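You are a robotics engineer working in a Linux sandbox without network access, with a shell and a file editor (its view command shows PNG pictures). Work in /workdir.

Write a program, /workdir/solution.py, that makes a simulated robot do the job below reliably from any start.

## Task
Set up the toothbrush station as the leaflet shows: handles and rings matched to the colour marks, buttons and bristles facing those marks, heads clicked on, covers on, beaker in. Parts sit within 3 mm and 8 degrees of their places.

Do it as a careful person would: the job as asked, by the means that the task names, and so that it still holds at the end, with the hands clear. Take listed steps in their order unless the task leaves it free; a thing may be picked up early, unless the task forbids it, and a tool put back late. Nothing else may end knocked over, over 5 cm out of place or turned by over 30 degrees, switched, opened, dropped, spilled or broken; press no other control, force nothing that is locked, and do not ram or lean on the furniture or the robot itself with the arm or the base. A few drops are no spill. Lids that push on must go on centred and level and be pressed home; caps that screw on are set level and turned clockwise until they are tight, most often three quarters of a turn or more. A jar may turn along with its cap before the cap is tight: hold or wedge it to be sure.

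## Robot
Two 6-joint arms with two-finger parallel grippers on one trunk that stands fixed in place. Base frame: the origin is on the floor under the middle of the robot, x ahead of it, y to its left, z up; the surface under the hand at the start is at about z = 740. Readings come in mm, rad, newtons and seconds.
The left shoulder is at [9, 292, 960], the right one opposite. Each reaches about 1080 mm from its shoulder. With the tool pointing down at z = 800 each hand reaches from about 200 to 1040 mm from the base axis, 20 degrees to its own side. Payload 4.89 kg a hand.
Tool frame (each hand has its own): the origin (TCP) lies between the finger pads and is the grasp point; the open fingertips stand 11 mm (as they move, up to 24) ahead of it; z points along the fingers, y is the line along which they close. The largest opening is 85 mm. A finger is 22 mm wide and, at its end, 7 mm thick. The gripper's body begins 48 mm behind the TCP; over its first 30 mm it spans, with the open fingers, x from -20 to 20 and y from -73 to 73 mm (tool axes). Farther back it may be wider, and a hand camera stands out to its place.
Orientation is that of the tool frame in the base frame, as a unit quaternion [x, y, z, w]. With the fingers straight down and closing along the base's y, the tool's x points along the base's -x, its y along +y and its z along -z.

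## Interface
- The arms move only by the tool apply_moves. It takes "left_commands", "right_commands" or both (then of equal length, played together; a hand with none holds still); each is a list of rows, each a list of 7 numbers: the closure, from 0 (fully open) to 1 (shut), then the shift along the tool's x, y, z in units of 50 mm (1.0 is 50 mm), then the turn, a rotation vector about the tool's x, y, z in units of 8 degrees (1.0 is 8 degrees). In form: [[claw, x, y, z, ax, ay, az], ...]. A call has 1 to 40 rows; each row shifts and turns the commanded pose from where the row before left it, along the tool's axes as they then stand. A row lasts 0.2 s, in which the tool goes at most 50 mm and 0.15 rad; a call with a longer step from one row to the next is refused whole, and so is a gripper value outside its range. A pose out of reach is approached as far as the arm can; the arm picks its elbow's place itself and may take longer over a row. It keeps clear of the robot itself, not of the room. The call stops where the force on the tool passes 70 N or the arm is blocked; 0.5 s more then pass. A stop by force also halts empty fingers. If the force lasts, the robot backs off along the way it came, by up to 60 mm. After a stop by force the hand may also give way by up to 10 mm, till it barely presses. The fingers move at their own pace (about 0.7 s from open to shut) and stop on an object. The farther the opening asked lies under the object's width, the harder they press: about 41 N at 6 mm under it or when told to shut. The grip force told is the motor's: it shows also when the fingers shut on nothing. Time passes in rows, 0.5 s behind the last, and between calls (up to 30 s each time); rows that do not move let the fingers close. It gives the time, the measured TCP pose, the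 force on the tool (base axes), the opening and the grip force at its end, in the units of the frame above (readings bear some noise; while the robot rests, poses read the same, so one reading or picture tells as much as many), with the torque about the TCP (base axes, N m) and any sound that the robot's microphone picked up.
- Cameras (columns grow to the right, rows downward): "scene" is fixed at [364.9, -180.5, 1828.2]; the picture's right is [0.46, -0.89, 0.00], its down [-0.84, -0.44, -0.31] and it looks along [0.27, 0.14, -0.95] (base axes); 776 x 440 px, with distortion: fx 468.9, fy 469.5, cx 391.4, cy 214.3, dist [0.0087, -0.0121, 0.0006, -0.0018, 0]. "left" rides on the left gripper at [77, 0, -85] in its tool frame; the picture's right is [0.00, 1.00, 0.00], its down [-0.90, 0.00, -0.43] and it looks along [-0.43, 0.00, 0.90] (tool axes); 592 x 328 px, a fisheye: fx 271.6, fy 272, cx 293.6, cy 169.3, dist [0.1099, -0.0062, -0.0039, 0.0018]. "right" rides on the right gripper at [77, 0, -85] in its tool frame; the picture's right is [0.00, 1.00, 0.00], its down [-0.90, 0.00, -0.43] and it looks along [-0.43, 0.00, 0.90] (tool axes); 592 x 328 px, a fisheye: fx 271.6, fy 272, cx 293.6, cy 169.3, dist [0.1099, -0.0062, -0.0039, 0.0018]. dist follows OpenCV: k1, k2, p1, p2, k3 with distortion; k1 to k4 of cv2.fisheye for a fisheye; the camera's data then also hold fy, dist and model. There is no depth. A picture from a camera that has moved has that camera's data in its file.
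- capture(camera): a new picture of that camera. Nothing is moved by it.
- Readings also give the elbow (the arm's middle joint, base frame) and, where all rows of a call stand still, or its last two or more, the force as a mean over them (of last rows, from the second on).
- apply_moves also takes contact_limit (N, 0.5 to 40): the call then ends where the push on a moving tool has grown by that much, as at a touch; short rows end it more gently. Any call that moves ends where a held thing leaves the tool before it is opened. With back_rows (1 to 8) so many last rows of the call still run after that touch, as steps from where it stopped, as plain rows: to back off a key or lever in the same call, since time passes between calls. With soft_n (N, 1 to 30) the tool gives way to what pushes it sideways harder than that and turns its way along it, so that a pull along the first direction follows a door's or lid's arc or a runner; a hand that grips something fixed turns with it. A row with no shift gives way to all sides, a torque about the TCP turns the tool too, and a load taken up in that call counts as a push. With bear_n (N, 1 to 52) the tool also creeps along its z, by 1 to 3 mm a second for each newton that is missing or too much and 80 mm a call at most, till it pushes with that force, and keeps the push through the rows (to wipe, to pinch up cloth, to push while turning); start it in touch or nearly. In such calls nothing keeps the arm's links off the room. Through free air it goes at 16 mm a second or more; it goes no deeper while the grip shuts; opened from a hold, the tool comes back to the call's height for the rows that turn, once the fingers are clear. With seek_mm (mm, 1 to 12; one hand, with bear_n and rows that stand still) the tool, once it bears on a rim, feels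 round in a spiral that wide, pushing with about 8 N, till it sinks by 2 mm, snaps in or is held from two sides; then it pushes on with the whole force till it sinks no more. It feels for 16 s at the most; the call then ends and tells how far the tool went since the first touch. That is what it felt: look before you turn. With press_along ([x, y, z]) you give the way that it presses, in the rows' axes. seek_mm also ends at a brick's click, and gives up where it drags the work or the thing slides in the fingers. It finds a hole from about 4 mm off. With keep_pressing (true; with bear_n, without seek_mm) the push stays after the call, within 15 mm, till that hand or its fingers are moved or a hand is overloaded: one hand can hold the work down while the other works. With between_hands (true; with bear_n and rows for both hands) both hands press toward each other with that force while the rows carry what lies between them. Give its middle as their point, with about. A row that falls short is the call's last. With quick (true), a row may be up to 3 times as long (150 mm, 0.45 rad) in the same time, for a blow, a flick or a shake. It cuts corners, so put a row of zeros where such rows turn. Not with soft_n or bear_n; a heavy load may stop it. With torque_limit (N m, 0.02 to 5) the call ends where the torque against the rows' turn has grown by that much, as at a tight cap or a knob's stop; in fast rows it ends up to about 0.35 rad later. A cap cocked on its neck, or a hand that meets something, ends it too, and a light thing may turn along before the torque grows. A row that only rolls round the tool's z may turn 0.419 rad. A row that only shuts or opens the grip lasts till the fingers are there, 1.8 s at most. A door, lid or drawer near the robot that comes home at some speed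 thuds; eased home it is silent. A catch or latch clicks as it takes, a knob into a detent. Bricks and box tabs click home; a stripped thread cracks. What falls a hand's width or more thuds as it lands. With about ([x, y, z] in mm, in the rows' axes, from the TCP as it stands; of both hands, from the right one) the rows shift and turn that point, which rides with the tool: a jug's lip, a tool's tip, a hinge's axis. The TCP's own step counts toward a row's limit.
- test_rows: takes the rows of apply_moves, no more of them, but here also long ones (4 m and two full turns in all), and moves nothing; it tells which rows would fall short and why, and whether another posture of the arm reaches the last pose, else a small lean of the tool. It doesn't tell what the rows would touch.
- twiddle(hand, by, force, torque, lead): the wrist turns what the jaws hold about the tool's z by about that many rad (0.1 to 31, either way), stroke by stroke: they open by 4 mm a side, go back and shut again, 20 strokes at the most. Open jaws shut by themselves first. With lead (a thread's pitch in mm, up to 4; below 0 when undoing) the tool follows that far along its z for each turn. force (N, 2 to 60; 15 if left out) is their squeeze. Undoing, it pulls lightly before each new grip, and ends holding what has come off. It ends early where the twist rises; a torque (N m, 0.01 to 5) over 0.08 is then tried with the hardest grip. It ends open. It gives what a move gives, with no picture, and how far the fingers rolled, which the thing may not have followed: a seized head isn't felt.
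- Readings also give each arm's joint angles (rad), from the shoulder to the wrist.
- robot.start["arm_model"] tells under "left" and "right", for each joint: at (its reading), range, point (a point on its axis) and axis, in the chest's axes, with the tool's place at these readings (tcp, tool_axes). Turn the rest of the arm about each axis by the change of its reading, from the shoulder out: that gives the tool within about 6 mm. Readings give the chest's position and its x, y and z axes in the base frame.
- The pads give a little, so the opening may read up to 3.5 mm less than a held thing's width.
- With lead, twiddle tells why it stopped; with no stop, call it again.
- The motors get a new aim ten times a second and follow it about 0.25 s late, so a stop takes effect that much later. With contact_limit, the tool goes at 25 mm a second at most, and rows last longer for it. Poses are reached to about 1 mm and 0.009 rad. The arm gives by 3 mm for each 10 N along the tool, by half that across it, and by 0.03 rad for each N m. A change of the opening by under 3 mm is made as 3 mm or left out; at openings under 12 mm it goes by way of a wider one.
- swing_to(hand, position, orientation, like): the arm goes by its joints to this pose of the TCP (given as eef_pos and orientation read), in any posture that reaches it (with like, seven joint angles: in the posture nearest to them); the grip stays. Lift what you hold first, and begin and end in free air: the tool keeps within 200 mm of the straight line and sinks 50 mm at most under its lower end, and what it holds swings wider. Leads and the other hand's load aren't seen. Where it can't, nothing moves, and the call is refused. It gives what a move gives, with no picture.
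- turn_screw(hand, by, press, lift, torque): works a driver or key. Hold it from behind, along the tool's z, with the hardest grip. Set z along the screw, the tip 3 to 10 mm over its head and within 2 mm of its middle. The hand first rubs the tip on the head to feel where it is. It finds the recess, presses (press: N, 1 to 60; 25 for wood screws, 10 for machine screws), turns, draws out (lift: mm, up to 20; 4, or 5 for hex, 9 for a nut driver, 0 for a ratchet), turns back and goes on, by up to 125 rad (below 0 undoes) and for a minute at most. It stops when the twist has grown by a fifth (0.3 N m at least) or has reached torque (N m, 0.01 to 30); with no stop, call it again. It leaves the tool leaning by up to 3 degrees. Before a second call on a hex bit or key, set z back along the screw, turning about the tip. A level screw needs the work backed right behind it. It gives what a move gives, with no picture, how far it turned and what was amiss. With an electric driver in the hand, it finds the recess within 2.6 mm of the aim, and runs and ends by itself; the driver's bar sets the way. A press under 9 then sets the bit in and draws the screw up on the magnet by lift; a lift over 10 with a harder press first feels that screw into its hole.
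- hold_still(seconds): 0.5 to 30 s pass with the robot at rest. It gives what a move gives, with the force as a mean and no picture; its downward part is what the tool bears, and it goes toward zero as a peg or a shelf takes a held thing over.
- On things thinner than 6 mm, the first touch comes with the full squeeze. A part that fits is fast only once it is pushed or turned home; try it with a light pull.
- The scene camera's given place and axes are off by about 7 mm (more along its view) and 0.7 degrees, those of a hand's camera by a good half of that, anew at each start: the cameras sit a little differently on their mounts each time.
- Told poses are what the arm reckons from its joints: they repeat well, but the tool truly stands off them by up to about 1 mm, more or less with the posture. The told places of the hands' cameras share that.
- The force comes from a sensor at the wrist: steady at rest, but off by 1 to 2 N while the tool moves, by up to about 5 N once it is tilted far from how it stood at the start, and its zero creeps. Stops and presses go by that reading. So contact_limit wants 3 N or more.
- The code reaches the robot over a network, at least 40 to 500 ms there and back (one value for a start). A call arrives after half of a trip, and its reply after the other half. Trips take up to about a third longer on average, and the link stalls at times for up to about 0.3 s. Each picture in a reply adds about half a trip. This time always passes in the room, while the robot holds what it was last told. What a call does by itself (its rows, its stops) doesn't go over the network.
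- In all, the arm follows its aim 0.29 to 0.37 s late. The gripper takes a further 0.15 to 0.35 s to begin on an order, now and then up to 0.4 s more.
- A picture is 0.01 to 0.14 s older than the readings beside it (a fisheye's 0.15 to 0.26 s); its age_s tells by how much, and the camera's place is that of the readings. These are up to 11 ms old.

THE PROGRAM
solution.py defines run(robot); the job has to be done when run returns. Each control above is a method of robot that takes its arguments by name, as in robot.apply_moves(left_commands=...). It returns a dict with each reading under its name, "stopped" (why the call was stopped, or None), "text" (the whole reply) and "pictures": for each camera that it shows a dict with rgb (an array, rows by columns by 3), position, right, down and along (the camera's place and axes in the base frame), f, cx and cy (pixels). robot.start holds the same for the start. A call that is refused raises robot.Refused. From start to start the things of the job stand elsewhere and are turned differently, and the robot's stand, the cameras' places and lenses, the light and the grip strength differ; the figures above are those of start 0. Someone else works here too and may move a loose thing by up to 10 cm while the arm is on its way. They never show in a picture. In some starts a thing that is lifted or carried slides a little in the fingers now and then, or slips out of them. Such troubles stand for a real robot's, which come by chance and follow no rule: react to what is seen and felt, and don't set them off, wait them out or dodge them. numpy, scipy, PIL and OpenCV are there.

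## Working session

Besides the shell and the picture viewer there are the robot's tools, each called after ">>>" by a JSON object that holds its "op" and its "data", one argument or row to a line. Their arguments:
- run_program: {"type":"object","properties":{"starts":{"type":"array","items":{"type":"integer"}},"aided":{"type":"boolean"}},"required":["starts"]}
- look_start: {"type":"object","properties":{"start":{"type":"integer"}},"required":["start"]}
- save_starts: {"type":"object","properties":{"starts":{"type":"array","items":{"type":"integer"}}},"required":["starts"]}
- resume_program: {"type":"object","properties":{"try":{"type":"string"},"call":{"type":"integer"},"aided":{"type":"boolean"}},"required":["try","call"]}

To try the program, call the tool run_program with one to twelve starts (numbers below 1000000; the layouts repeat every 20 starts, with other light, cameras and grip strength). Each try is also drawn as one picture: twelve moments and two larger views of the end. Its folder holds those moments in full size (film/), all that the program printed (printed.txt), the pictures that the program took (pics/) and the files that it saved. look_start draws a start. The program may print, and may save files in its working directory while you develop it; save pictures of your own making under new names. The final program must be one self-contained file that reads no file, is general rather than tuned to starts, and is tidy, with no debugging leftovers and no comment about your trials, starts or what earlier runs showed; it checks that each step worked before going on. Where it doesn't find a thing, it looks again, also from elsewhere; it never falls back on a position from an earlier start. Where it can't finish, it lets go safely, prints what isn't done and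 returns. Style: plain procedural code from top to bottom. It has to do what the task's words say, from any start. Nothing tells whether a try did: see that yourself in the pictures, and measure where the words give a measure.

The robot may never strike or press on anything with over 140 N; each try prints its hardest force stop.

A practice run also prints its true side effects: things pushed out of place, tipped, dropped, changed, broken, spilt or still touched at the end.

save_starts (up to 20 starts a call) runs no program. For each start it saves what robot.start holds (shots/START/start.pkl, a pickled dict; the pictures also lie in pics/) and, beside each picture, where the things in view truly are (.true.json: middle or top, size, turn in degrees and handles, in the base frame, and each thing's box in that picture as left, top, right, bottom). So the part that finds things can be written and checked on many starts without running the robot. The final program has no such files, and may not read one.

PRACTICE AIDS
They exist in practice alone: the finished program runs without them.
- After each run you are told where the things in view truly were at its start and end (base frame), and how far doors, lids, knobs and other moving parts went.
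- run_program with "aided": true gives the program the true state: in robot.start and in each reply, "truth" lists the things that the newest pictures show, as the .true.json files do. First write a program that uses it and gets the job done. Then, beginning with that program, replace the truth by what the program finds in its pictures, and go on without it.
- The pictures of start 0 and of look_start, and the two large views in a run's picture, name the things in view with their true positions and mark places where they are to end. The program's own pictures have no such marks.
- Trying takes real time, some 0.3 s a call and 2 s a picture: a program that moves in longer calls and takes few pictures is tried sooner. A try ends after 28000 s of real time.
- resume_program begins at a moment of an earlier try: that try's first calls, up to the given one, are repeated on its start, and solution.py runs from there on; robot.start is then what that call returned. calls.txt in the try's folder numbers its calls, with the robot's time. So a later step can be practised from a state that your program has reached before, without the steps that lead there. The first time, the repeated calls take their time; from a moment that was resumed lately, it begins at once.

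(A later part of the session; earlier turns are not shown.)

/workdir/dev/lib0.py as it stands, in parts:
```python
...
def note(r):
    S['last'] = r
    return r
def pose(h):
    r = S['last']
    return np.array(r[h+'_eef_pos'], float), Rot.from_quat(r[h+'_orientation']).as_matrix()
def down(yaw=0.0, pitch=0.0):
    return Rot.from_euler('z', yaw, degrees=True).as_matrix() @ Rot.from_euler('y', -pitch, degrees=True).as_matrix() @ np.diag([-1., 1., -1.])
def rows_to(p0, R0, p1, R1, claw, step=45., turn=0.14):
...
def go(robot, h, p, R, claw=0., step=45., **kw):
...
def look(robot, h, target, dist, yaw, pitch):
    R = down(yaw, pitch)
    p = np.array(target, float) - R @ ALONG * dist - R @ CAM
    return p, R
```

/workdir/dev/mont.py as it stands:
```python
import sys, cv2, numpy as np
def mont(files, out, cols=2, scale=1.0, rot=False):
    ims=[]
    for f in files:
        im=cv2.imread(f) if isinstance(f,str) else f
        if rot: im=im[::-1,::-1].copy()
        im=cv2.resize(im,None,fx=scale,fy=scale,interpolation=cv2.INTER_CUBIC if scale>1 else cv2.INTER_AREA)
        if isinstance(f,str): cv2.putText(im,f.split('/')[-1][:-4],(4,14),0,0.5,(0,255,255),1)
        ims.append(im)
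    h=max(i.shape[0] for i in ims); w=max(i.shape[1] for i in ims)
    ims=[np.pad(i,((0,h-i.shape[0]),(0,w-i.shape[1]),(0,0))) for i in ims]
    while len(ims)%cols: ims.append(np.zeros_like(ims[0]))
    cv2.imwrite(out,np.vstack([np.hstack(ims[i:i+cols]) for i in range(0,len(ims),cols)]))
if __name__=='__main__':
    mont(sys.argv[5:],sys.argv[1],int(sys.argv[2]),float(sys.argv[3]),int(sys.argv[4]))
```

View /workdir/tmp/m.png

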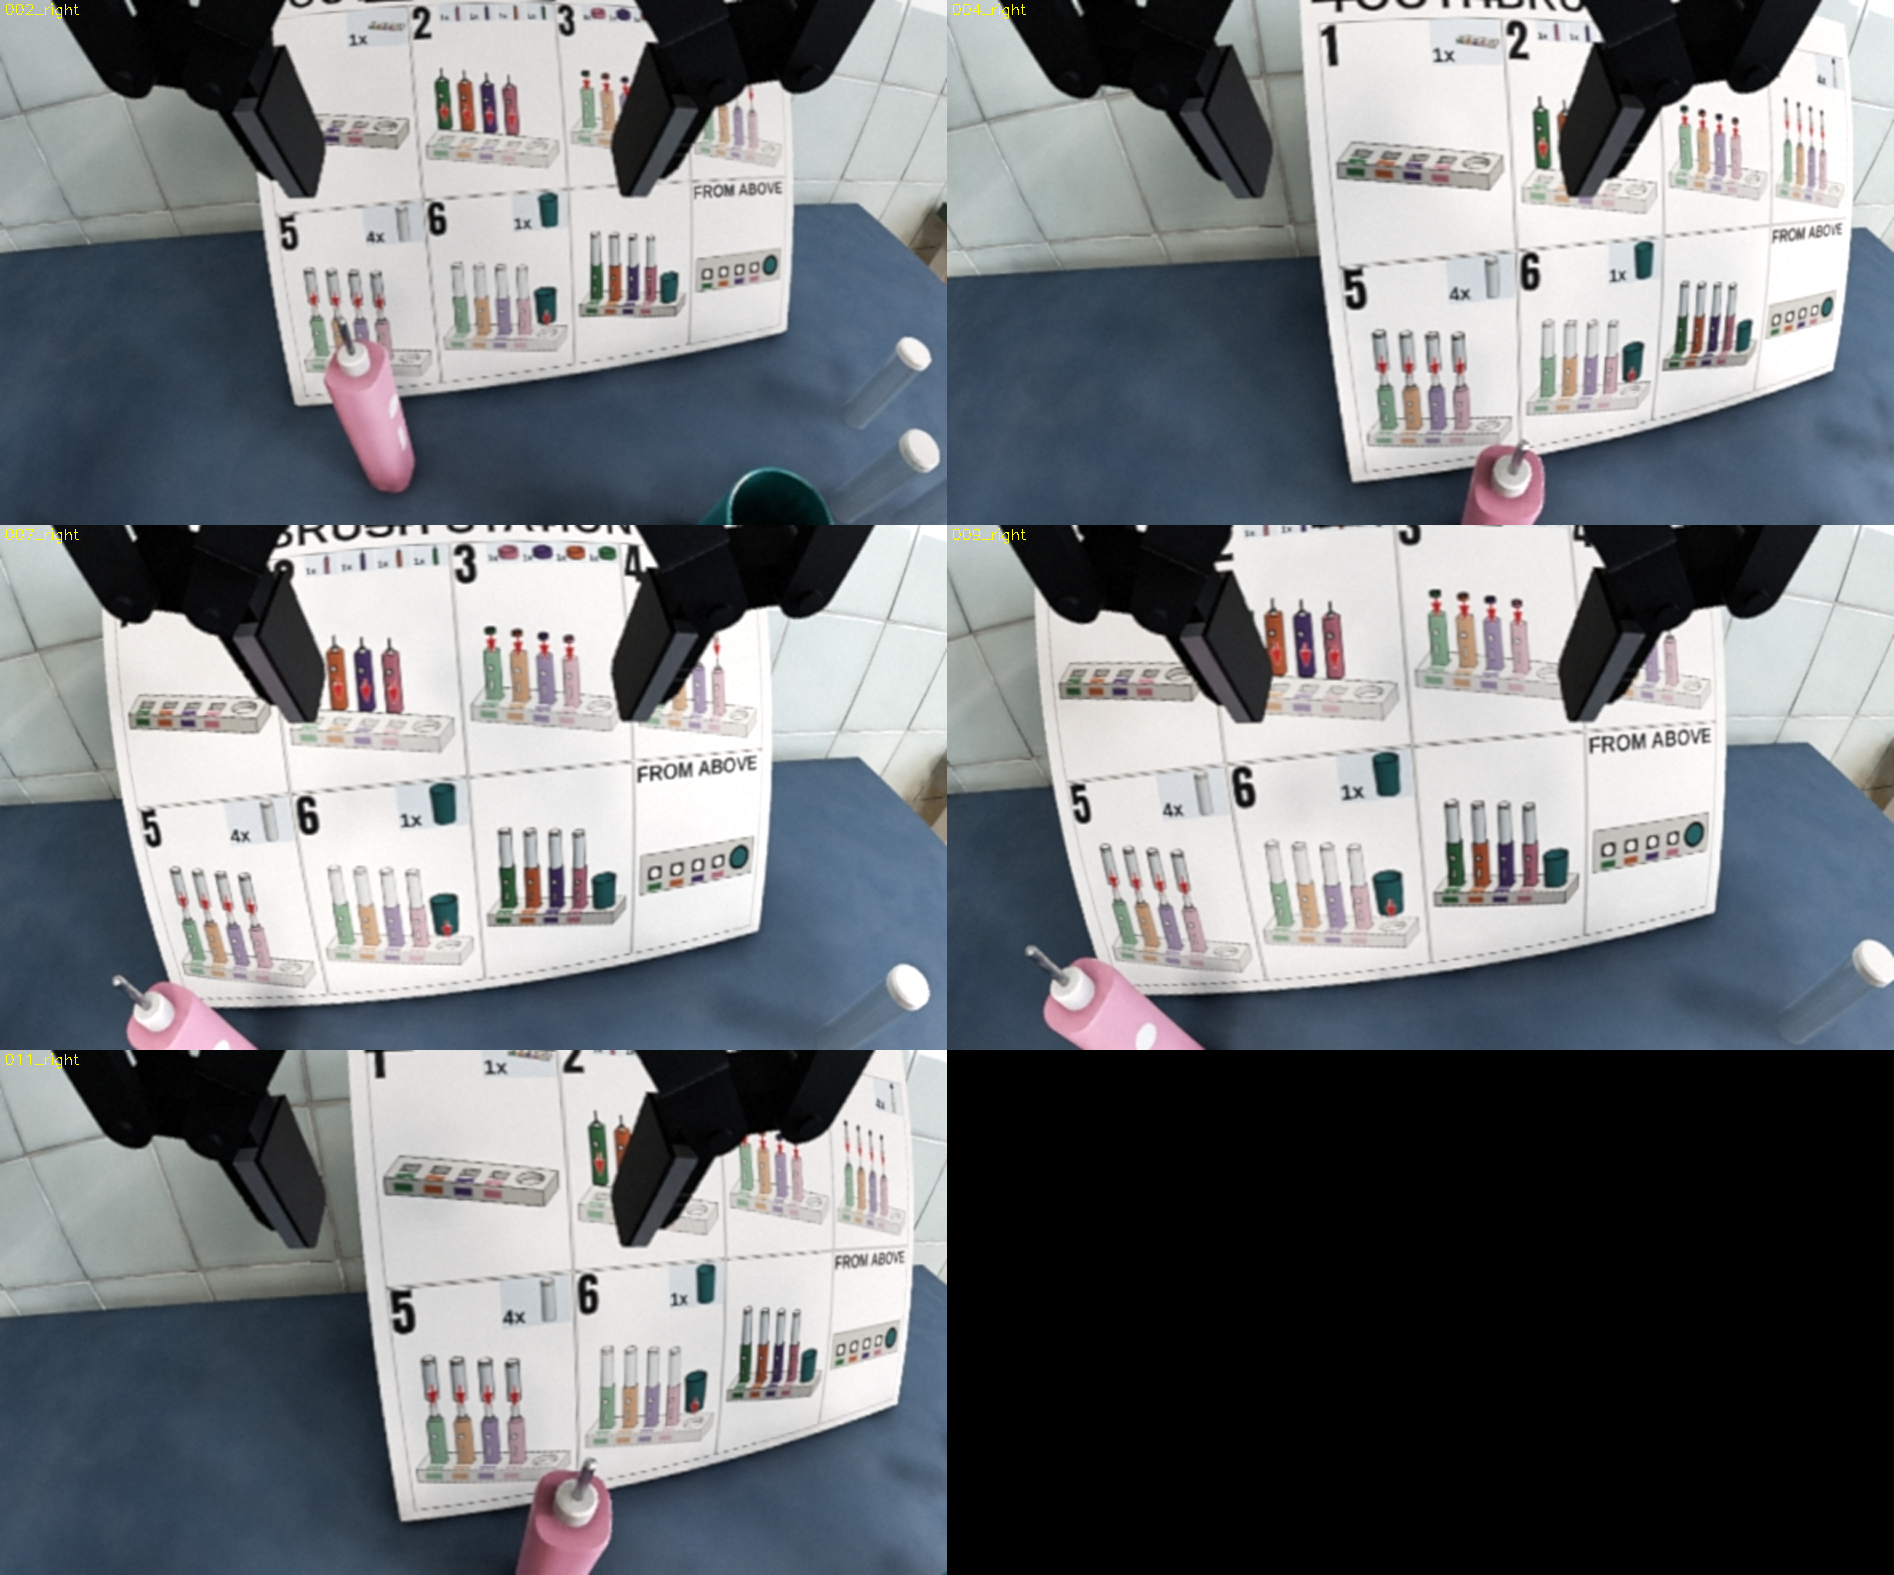

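```bash
cd /workdir; cat dev/lib0.py > solution.py; cat >> solution.py <<'E'
def run(robot):
    note(robot.start)
    log=[]
    def shot(h, tgt, dist, yaw, pitch, zmin=0):
        p, R = look(robot, h, tgt, dist, yaw, pitch)
        p[2]=max(p[2],zmin)
        r = go(robot, h, p, R)
        c = robot.capture(camera=h)
        log.append((h, pose(h), c['pictures'][h], c['truth']))
    # handle
    go(robot,'left',[600,380,1040],down(0,0))
    shot('left',[695,406,870],200,0,0, 915)
    shot('left',[695,406,870],170,59,0, 915)
    shot('left',[695,406,850],200,-31,20, 915)
    shot('left',[695,406,830],200,-31,40, 880)
    shot('left',[695,406,830],240,-31,40, 880)
    shot('left',[695,406,830],240,-31,0, 950)
    shot('left',[695,406,830],240,-121,0, 950)
    shot('left',[695,406,830],240,-121,30, 900)
    shot('left',[695,406,830],240,-121,0, 950)
    shot('left',[606,449,745],300,0,0, 930)
    shot('left',[606,449,745],200,0,0, 790)
    shot('left',[606,449,745],300,0,0, 930)
    go(robot,'left',[600,380,1040],down(0,0))
    # heads
    shot('right',[640,-390,800],250,0,0, 900)
    shot('right',[640,-361,800],170,0,0, 850)
    shot('right',[640,-390,790],200,0,30, 850)
    shot('right',[640,-390,790],200,40,20, 860)
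    shot('right',[640,-390,790],200,-50,20, 860)
    shot('right',[745,-400,790],200,0,0, 860)
    shot('right',[751,-258,790],200,0,0, 880)
    shot('right',[552,-123,774],300,0,0, 930)
    shot('right',[552,-123,774],220,53,0, 850)
    shot('right',[592,-153,774],180,53,0, 800)
    pickle.dump(log,open('log.pkl','wb'))
E
```

```text
(no output)
```

>>> {"op": "run_program", "data": {
  "starts": [0],
  "aided": true
}}

```text
start 0: the program ran to its end; ended at 47 s after 46 calls; force stops 0; side effects: none; picture: runs/004_start0/film.png
truly, at the start (base frame, mm): charging base middle [552.0, -123.0, 757.0], turned -37.0 degrees; green brush handle middle [609.0, 42.0, 814.0], turned 41.0 degrees; green ring middle [526.0, 142.0, 744.0], turned -73.0 degrees; clear brush cover middle [760.0, -373.0, 782.0], turned -142.0 degrees; orange brush handle middle [695.0, 406.0, 814.0], turned -121.0 degrees; orange ring middle [606.0, 449.0, 744.0], turned 129.0 degrees; clear brush cover middle [729.0, -421.0, 782.0], turned -94.0 degrees; purple brush handle middle [538.0, 92.0, 814.0], turned -80.0 degrees; purple ring middle [666.0, 52.0, 744.0], turned -85.0 degrees; clear brush cover middle [750.0, -154.0, 782.0], turned -67.0 degrees; pink brush handle middle [842.0, -69.0, 814.0], turned -14.0 degrees; pink ring middle [767.0, 167.0, 744.0], turned 62.0 degrees; clear brush cover middle [823.0, -432.0, 782.0], turned 92.0 degrees; teal rinse beaker middle [751.0, -258.0, 781.0], turned 98.0 degrees; brush head middle [642.0, -307.0, 783.0], turned -69.0 degrees; brush head middle [638.0, -361.0, 783.0], turned -134.0 degrees
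truly, at the end (base frame, mm): charging base middle [552.0, -123.0, 757.0], turned -37.0 degrees; green brush handle middle [609.0, 42.0, 814.0], turned 41.0 degrees; green ring middle [526.0, 142.0, 744.0], turned -73.0 degrees; clear brush cover middle [760.0, -373.0, 782.0], turned -142.0 degrees; orange brush handle middle [695.0, 406.0, 814.0], turned -121.0 degrees; orange ring middle [606.0, 449.0, 744.0], turned 129.0 degrees; clear brush cover middle [729.0, -421.0, 782.0], turned -94.0 degrees; purple brush handle middle [538.0, 92.0, 814.0], turned -80.0 degrees; purple ring middle [666.0, 52.0, 744.0], turned -85.0 degrees; clear brush cover middle [750.0, -154.0, 782.0], turned -67.0 degrees; pink brush handle middle [842.0, -69.0, 814.0], turned -14.0 degrees; pink ring middle [767.0, 167.0, 744.0], turned 62.0 degrees; clear brush cover middle [823.0, -432.0, 782.0], turned 92.0 degrees; teal rinse beaker middle [751.0, -258.0, 781.0], turned 98.0 degrees; brush head middle [642.0, -307.0, 783.0], turned -69.0 degrees; brush head middle [638.0, -361.0, 783.0], turned -134.0 degrees
go left [ 600  380 1040] err [0.2 0.5 0.1] [0.23 0.   0.  ] pics [] t 2.2
go left [686.  406.  965.6] err [0.5 0.  0.4] [-0.23  0.11  0.11] pics [] t 3.4
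go left [697.  409.3 938.5] err [ 0.09 -0.44  0.09] [ 0.27 -0.24  0.02] pics [] t 5.8
go left [659.7 427.2 936.8] err [-0.22  0.9   0.34] [ 0.22  0.22 -0.2 ] pics [] t 8.9
go left [636.4 441.2 897.4] err [-0.42 -0.7   0.65] [-0.27  0.04  0.07] pics [] t 10.3
go left [605.2 459.9 914.1] err [ 0.08 -0.04 -0.86] [-0.19 -0.13  0.07] pics [] t 11.2
go left [672.5 419.5 961.7] err [ 0.56 -0.19  0.98] [0.28 0.16 0.21] pics [] t 13.4
go left [708.5 428.5 961.7] err [ 0.01  0.34 -0.72] [-0.41  0.03  0.02] pics [] t 16.6
go left [740.6 481.9 931. ] err [-0.91  0.3  -0.47] [ 0.13  0.01 -0.22] pics [] t 18.3
go left [708.5 428.5 961.7] err [-0.09  0.34 -0.02] [ 0.06 -0.1  -0.33] pics [] t 19.8
go left [554.  449.  930.9] err [0.1 0.6 0.9] [ 0.11 -0.11  0.34] pics [] t 23.8
go left [597.  449.  840.6] err [ 0.6 -0.4  0.1] [0.   0.46 0.  ] pics [] t 25.1
go left [554.  449.  930.9] err [-0.9  0.4 -1.1] [-0.23 -0.23 -0.11] pics [] t 26.5
go left [ 600  380 1040] err [-0.3  0.   1.4] [ 0.11  0.   -0.11] pics [] t 28.0
go right [ 609.5 -390.   940.8] err [-0.8  -0.1  -0.15] [0.   0.11 0.  ] pics [] t 29.3
go right [ 643.9 -361.   868.5] err [ 0.5   0.5  -0.11] [0.11 0.23 0.  ] pics [] t 30.6
go right [ 584.4 -390.   868.3] err [-0.11 -0.1   0.01] [-0.22 -0.49  0.06] pics [] t 32.1
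go right [ 608.5 -416.5  876.8] err [ 0.03 -0.05 -0.46] [-0.16 -0.04  0.14] pics [] t 34.1
go right [ 613.5 -358.5  876.8] err [ 0.35 -0.33 -0.16] [ 0.17 -0.13  0.19] pics [] t 37.2
go right [ 736.  -400.   885.6] err [-0.3  0.5  0.2] [ 0.23  0.23 -0.34] pics [] t 39.4
go right [ 742.  -258.   885.6] err [0.9 0.1 0.1] [-0.23  0.   -0.11] pics [] t 41.0
go right [ 500.  -123.   959.9] err [-0.2  1.3 -0.8] [ 0.11 -0.34  0.46] pics [] t 43.1
go right [ 541.4 -137.1  887.7] err [0.09 0.46 0.04] [-0.36  0.21 -0.08] pics [] t 45.3
go right [ 591.8 -153.3  851.5] err [ 0.74 -0.18  0.26] [-0.   -0.26  0.02] pics [] t 46.5
```

```bash
cd /workdir; ls runs/004_start0/; F=($(ls runs/004_start0/pics/*left.png | tail -n +2)); echo ${F[@]}; python3 dev/mont.py tmp/m.png 2 1.6 1 ${F[0]} ${F[1]} ${F[2]} ${F[3]} ${F[7]} ${F[10]};  F=($(ls runs/004_start0/pics/*right.png | tail -n +2)); python3 dev/mont.py tmp/m2.png 2 1.6 1 ${F[1]} ${F[2]} ${F[3]} ${F[4]} ${F[5]} ${F[6]} ${F[8]} ${F[9]}
```

```text
calls.txt
film
film.png
log.pkl
pics
printed.txt
solution.py
runs/004_start0/pics/003_left.png runs/004_start0/pics/006_left.png runs/004_start0/pics/008_left.png runs/004_start0/pics/010_left.png runs/004_start0/pics/013_left.png runs/004_start0/pics/015_left.png runs/004_start0/pics/018_left.png runs/004_start0/pics/020_left.png runs/004_start0/pics/022_left.png runs/004_start0/pics/025_left.png runs/004_start0/pics/027_left.png runs/004_start0/pics/029_left.png
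```

View /workdir/tmp/m.png

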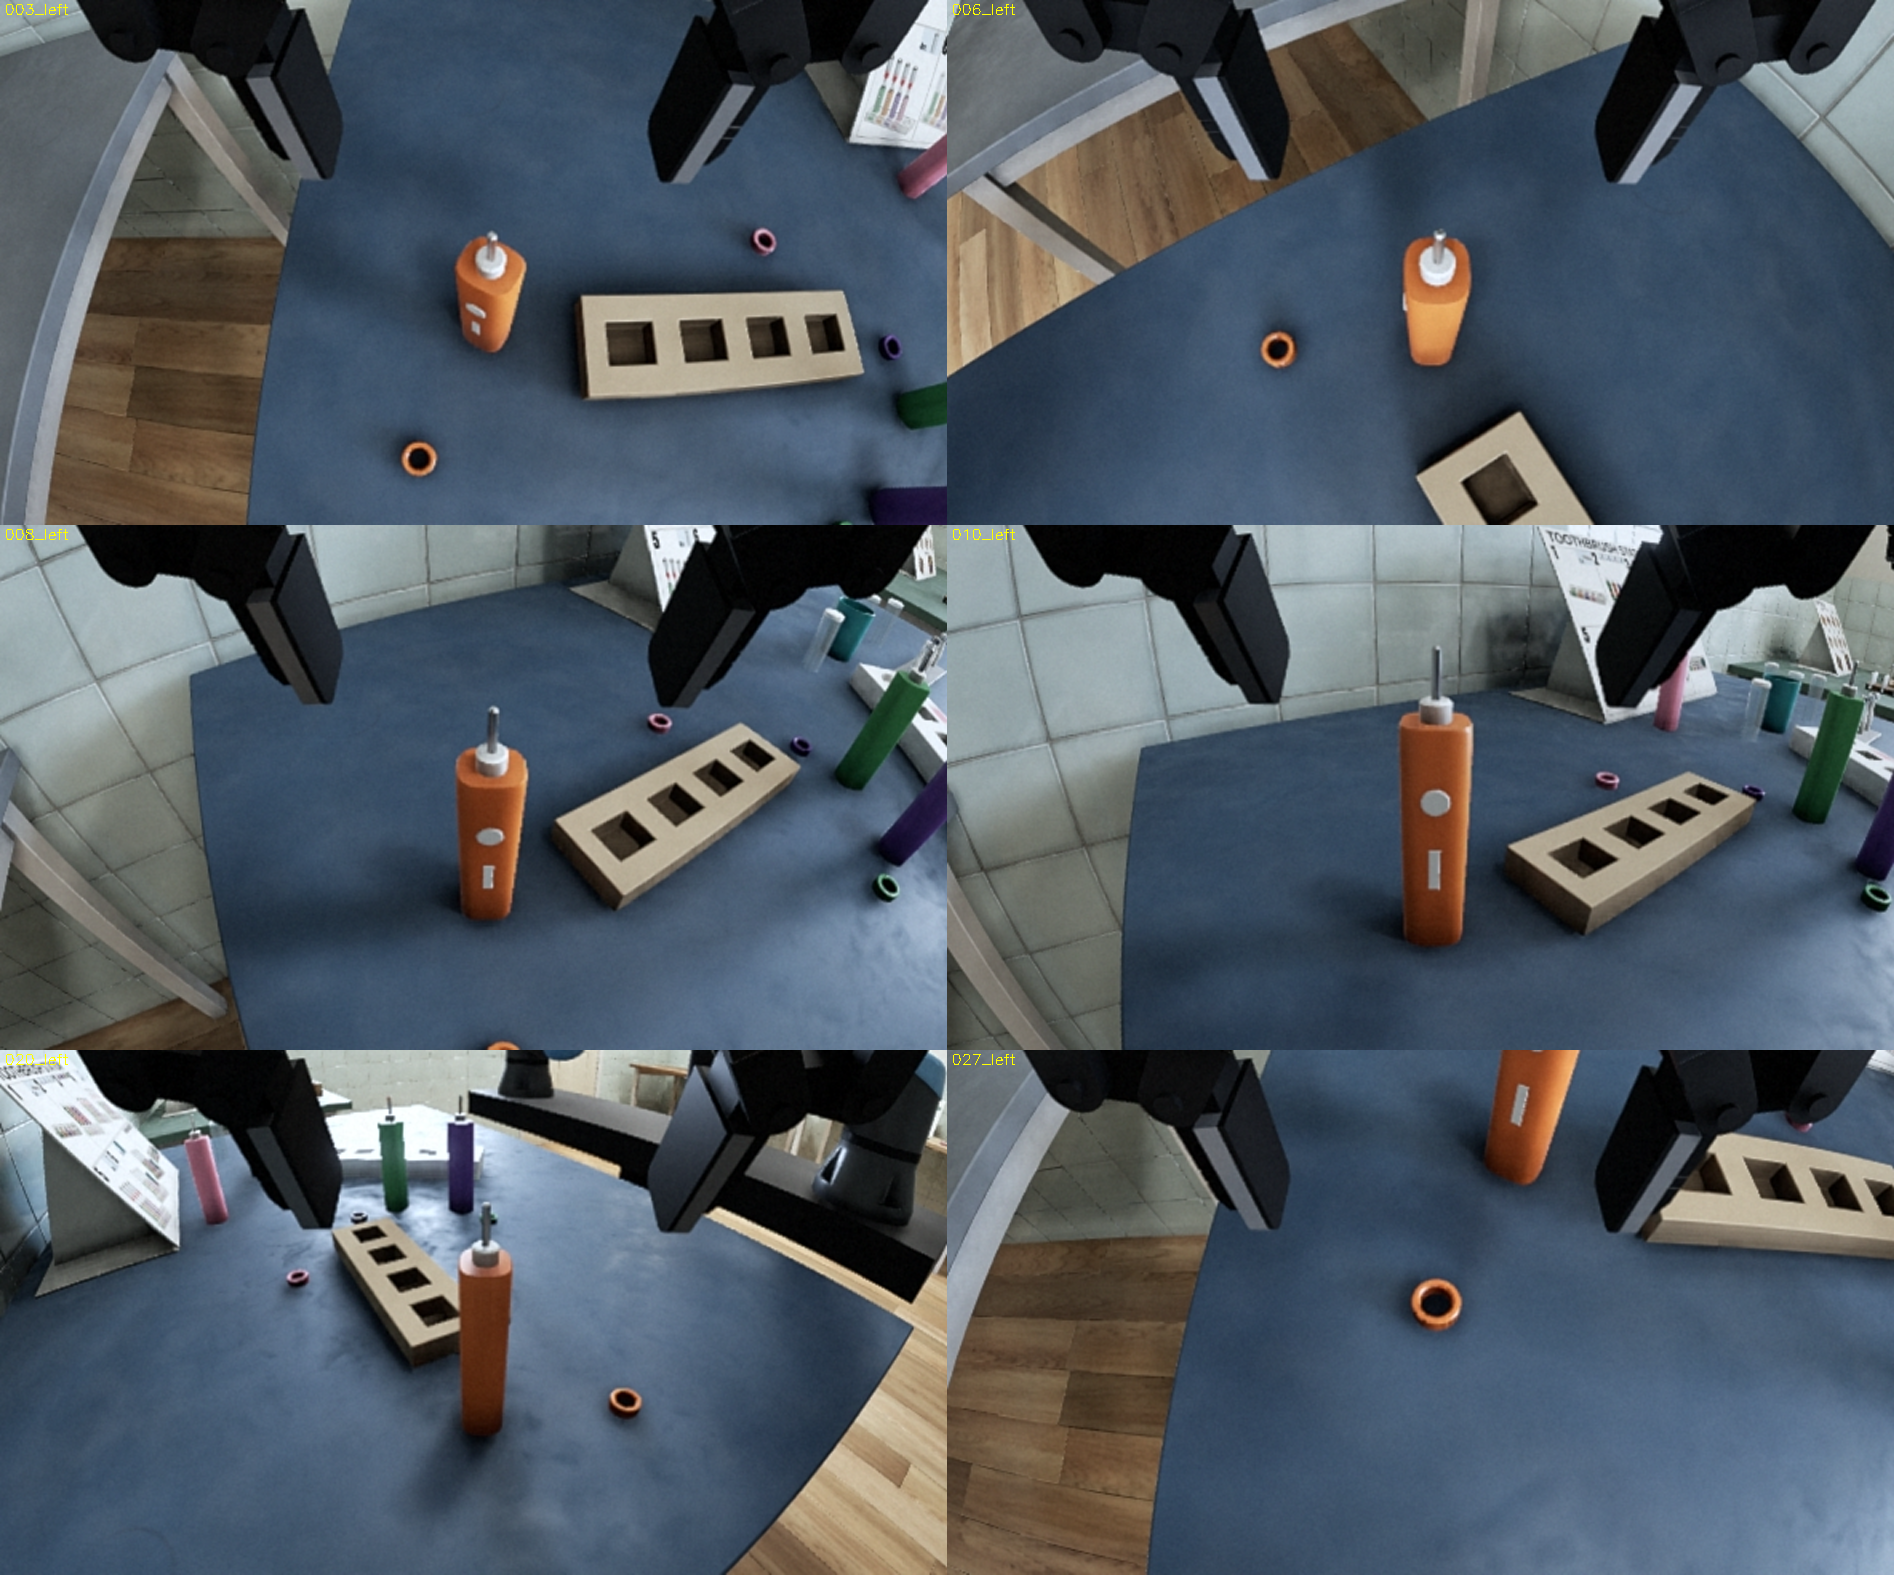

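View /workdir/tmp/m2.png

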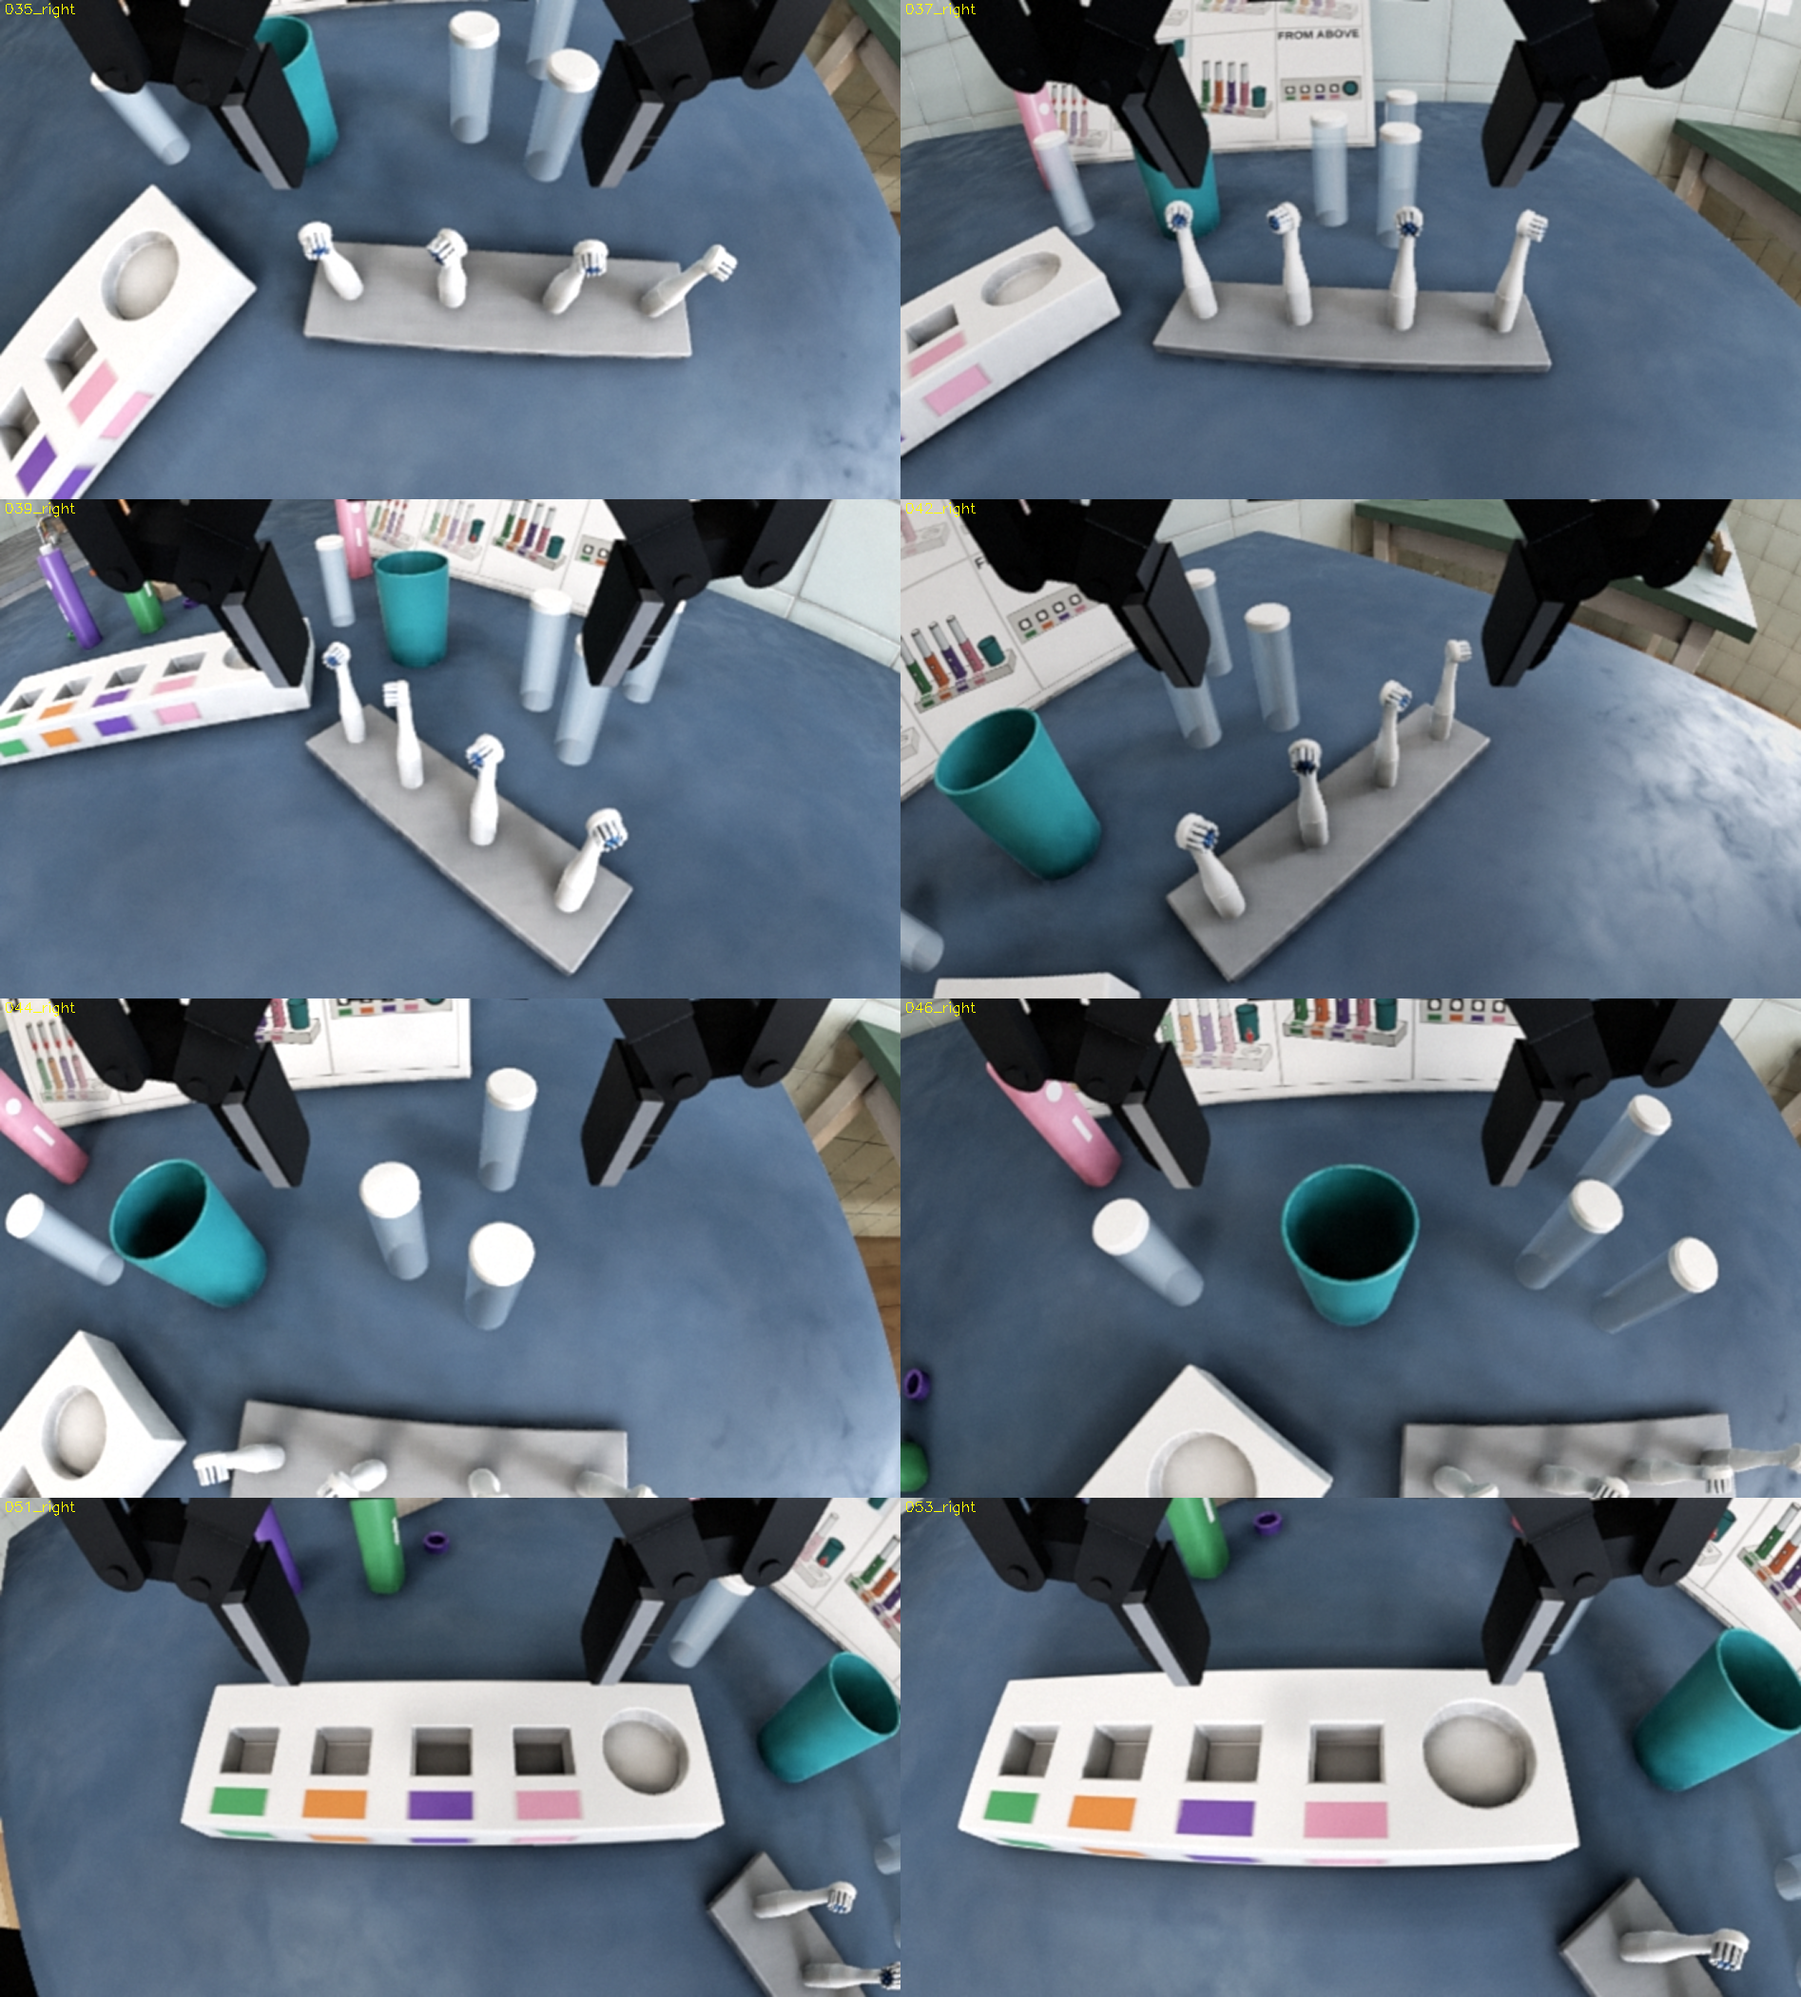

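```bash
cd /workdir; cat > dev/geo.py <<'E'
import numpy as np, cv2, pickle
from scipy.spatial.transform import Rotation as Rot
def cam_of(p):
    R=np.array([p['right'],p['down'],p['along']],float).T
    u,_,vt=np.linalg.svd(R); R=u@vt
    return dict(t=np.array(p['position'],float),R=R,f=np.array([p['f'],p['fy']]),c=np.array([p['cx'],p['cy']]),k=np.array(p['dist']),rgb=p['rgb'])
def project(cam,P):
    q=(np.asarray(P,float)-cam['t'])@cam['R']
    r=np.hypot(q[...,0],q[...,1])+1e-9
    th=np.arctan2(r,q[...,2]); k=cam['k']; t2=th*th
    d=th*(1+t2*(k[0]+t2*(k[1]+t2*(k[2]+t2*k[3]))))
    return q[...,:2]*(d/r)[...,None]*cam['f']+cam['c']
def rays(cam,uv):
    m=(np.asarray(uv,float)-cam['c'])/cam['f']; d=np.linalg.norm(m,axis=-1)+1e-12; k=cam['k']; th=d.copy()
    for _ in range(8):
        t2=th*th
        th=th-(th*(1+t2*(k[0]+t2*(k[1]+t2*(k[2]+t2*k[3]))))-d)/(1+t2*(3*k[0]+t2*(5*k[1]+t2*(7*k[2]+t2*9*k[3]))))
    q=np.concatenate([m*(np.sin(th)/d)[...,None],np.cos(th)[...,None]],-1)
    return q@cam['R'].T
def rect(cam,o,ex,ey,xr,yr,s):
    xs=np.arange(xr[0],xr[1],1/s); ys=np.arange(yr[1],yr[0],-1/s)
    P=np.array(o,float)+xs[None,:,None]*np.array(ex)+ys[:,None,None]*np.array(ey)
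    uv=project(cam,P).astype(np.float32)
    return cv2.remap(cam['rgb'],uv[...,0],uv[...,1],cv2.INTER_CUBIC)
def grid(im,xr,yr,s,st=10):
    im=im.copy()
    for x in range(int(np.ceil(xr[0]/st))*st,int(xr[1]),st):
        X=int(round((x-xr[0])*s)); im[::4,X]=(255,255,0); cv2.putText(im,str(x),(X+1,10),0,0.33,(255,0,0),1)
    for y in range(int(np.ceil(yr[0]/st))*st+st,int(yr[1]),st):
        Y=int(round((yr[1]-y)*s)); im[Y,::4]=(255,255,0); cv2.putText(im,str(y),(0,Y),0,0.33,(255,0,0),1)
    return im
E
cat > tmp/a.py <<'E'
import sys; sys.path.insert(0,'dev')
from geo import *
log=pickle.load(open('runs/004_start0/log.pkl','rb'))
for i in [13,15,21]:
    print(i,[(t['name'],t['centre'],t['yaw']) for t in log[i][3] if 'head' in t['name']], len(log[i][3]))
print(log[21][3][0])
for h,(p,R),pic,_ in log[:4]+log[-3:]:
    c=cam_of(pic); print(h,np.round(R.T@(c['t']-p),2),np.round(Rot.from_matrix(R.T@c['R']).as_rotvec(degrees=True),2),pic['age_s'])
a=np.radians(-37); ex=[np.cos(a),np.sin(a),0]; ey=[-np.sin(a),np.cos(a),0]
ims=[grid(rect(cam_of(log[i][2]),[552,-123,774],ex,ey,(-160,160),(-55,55),4),(-160,160),(-55,55),4) for i in (20,21)]
cv2.imwrite('tmp/m.png',np.vstack(ims)[...,::-1])
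E
python3 tmp/a.py
```

```text
13 [('brush head', [642.0, -307.0, 783.0], -69.0), ('brush head', [638.0, -361.0, 783.0], -134.0)] 16
15 [('brush head', [642.0, -307.0, 783.0], -69.0), ('brush head', [638.0, -361.0, 783.0], -134.0)] 16
21 [('brush head', [642.0, -307.0, 783.0], -69.0), ('brush head', [638.0, -361.0, 783.0], -134.0)] 16
{'name': 'charging base', 'centre': [552.0, -123.0, 757.0], 'size': [300.0, 90.0, 34.0], 'yaw': -37.0, 'tilt': 0, 'foot_top_z': [740.0, 774.0]}
left [ 76.27   0.69 -84.75] [-19.92 -20.13  88.3 ] 0.215
left [ 75.32   0.3  -84.92] [-19.86 -19.95  88.34] 0.222
left [ 76.23   1.2  -85.34] [-19.88 -20.11  88.33] 0.206
left [ 76.8    1.39 -84.82] [-19.92 -20.15  88.29] 0.223
right [ 75.7    0.82 -85.16] [-19.95 -20.04  88.35] 0.195
right [ 75.72  -0.47 -85.13] [-19.8  -20.02  88.38] 0.212
right [ 75.62  -0.7  -84.34] [-19.93 -19.96  88.36] 0.206
```

View /workdir/tmp/m.png

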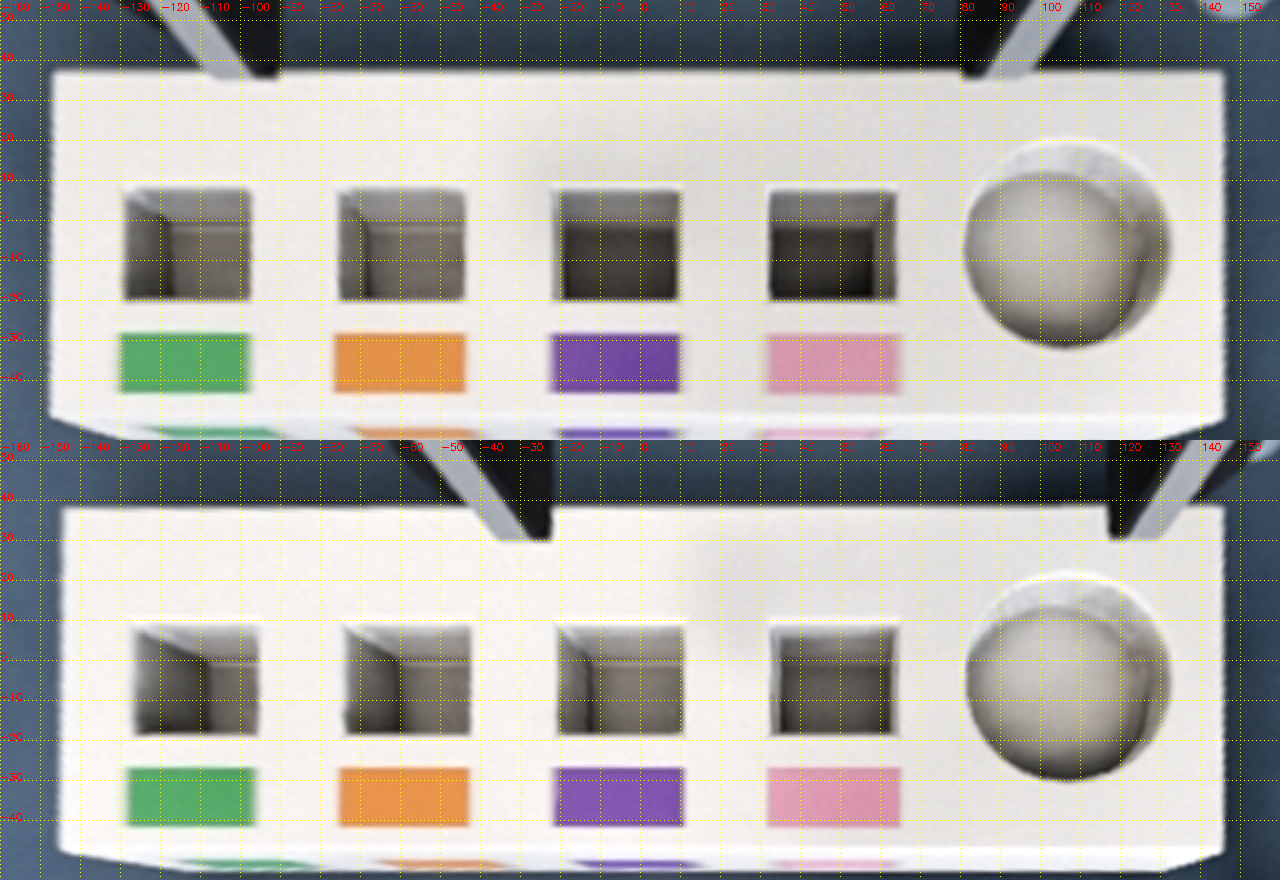

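```bash
cd /workdir; cat dev/lib0.py > solution.py; cat >> solution.py <<'E'
def run(robot):
    note(robot.start)
    out=open('out.txt','w')
    def P(*a): print(*a,file=out)
    def show(tag,r,tp,tR):
        note(r); p,R=pose('right')
        P(tag,np.round(p-tp,2),np.round(Rot.from_matrix(tR.T@R).as_rotvec(degrees=True),2),r['right_ft_force'],r['clock'],r['right_gripper_width'])
    def cap(tp,tR):
        c=robot.capture(camera='right')['pictures']['right']
        Rc=np.array([c['right'],c['down'],c['along']]).T
        P('   cam',np.round(tR.T@(c['position']-tp),2),np.round(Rot.from_matrix(tR.T@Rc).as_rotvec(degrees=True),2))
    Z=[0,0,0,0,0,0,0]
    for tp,tR in [(np.array([550,-200,950.]),down(0)),(np.array([650,-300,980.]),down(50)),(np.array([500,-100,950.]),down(-30,10))]:
        p0,R0=pose('right')
        show('move',robot.apply_moves(right_commands=rows_to(p0,R0,tp,tR,0)),tp,tR); cap(tp,tR)
        show('hold',robot.hold_still(seconds=0.5),tp,tR); cap(tp,tR)
        show('hold',robot.hold_still(seconds=1),tp,tR); cap(tp,tR)
        show('zero',robot.apply_moves(right_commands=[Z]),tp,tR); cap(tp,tR)
        show('zero',robot.apply_moves(right_commands=[Z]*3),tp,tR)
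        for k in range(3):
            p0,R0=pose('right')
            show('corr',robot.apply_moves(right_commands=rows_to(p0,R0,tp,tR,0)+[Z]*2),tp,tR); cap(tp,tR)
        for k in range(3):
            show('x+.3',robot.apply_moves(right_commands=[[0,0.006,0,0,0,0,0]]+[Z]*2),tp,tR)
    for cl in [0.2,0.4,0.5,0.6,0.7,0.8,0.9,1.0,0.5]:
        r=robot.apply_moves(right_commands=[[cl,0,0,0,0,0,0]]); P(cl,r['right_gripper_width'],r['right_gripper_force'],r['clock'])
        robot.capture(camera='right')
    r=robot.test_rows(right_commands=[[0,0,0,0,0,0,30]]); P(r)
    r=robot.test_rows(right_commands=[[0,-30,0,0,0,0,0]]); P(r)
    r=robot.test_rows(right_commands=[[0,1,0,0,0,0,0]]); P(r)
    out.close()
E
sed -i 's/P(r)$/P({k:v for k,v in r.items() if k!="truth"})/' solution.py
```

```text
(no output)
```

>>> {"op": "run_program", "data": {
  "starts": [0],
  "aided": true
}}

```text
start 0: the program ran to its end; ended at 58 s after 75 calls; force stops 0; side effects: none; picture: runs/005_start0/film.png
truly, at the start (base frame, mm): charging base middle [552.0, -123.0, 757.0], turned -37.0 degrees; green brush handle middle [609.0, 42.0, 814.0], turned 41.0 degrees; green ring middle [526.0, 142.0, 744.0], turned -73.0 degrees; clear brush cover middle [760.0, -373.0, 782.0], turned -142.0 degrees; orange brush handle middle [695.0, 406.0, 814.0], turned -121.0 degrees; orange ring middle [606.0, 449.0, 744.0], turned 129.0 degrees; clear brush cover middle [729.0, -421.0, 782.0], turned -94.0 degrees; purple brush handle middle [538.0, 92.0, 814.0], turned -80.0 degrees; purple ring middle [666.0, 52.0, 744.0], turned -85.0 degrees; clear brush cover middle [750.0, -154.0, 782.0], turned -67.0 degrees; pink brush handle middle [842.0, -69.0, 814.0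], turned -14.0 degrees; pink ring middle [767.0, 167.0, 744.0], turned 62.0 degrees; clear brush cover middle [823.0, -432.0, 782.0], turned 92.0 degrees; teal rinse beaker middle [751.0, -258.0, 781.0], turned 98.0 degrees; brush head middle [642.0, -307.0, 783.0], turned -69.0 degrees; brush head middle [638.0, -361.0, 783.0], turned -134.0 degrees
truly, at the end (base frame, mm): charging base middle [552.0, -123.0, 757.0], turned -37.0 degrees; green brush handle middle [609.0, 42.0, 814.0], turned 41.0 degrees; green ring middle [526.0, 142.0, 744.0], turned -73.0 degrees; clear brush cover middle [760.0, -373.0, 782.0], turned -142.0 degrees; orange brush handle middle [695.0, 406.0, 814.0], turned -121.0 degrees; orange ring middle [606.0, 449.0, 744.0], turned 129.0 degrees; clear brush cover middle [729.0, -421.0, 782.0], turned -94.0 degrees; purple brush handle middle [538.0, 92.0, 814.0], turned -80.0 degrees; purple ring middle [666.0, 52.0, 744.0], turned -85.0 degrees; clear brush cover middle [750.0, -154.0, 782.0], turned -67.0 degrees; pink brush handle middle [842.0, -69.0, 814.0], turned -14.0 degrees; pink ring middle [767.0, 167.0, 744.0], turned 62.0 degrees; clear brush cover middle [823.0, -432.0, 782.0], turned 92.0 degrees; teal rinse beaker middle [751.0, -258.0, 781.0], turned 98.0 degrees; brush head middle [642.0, -307.0, 783.0], turned -69.0 degrees; brush head middle [638.0, -361.0, 783.0], turned -134.0 degrees
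```

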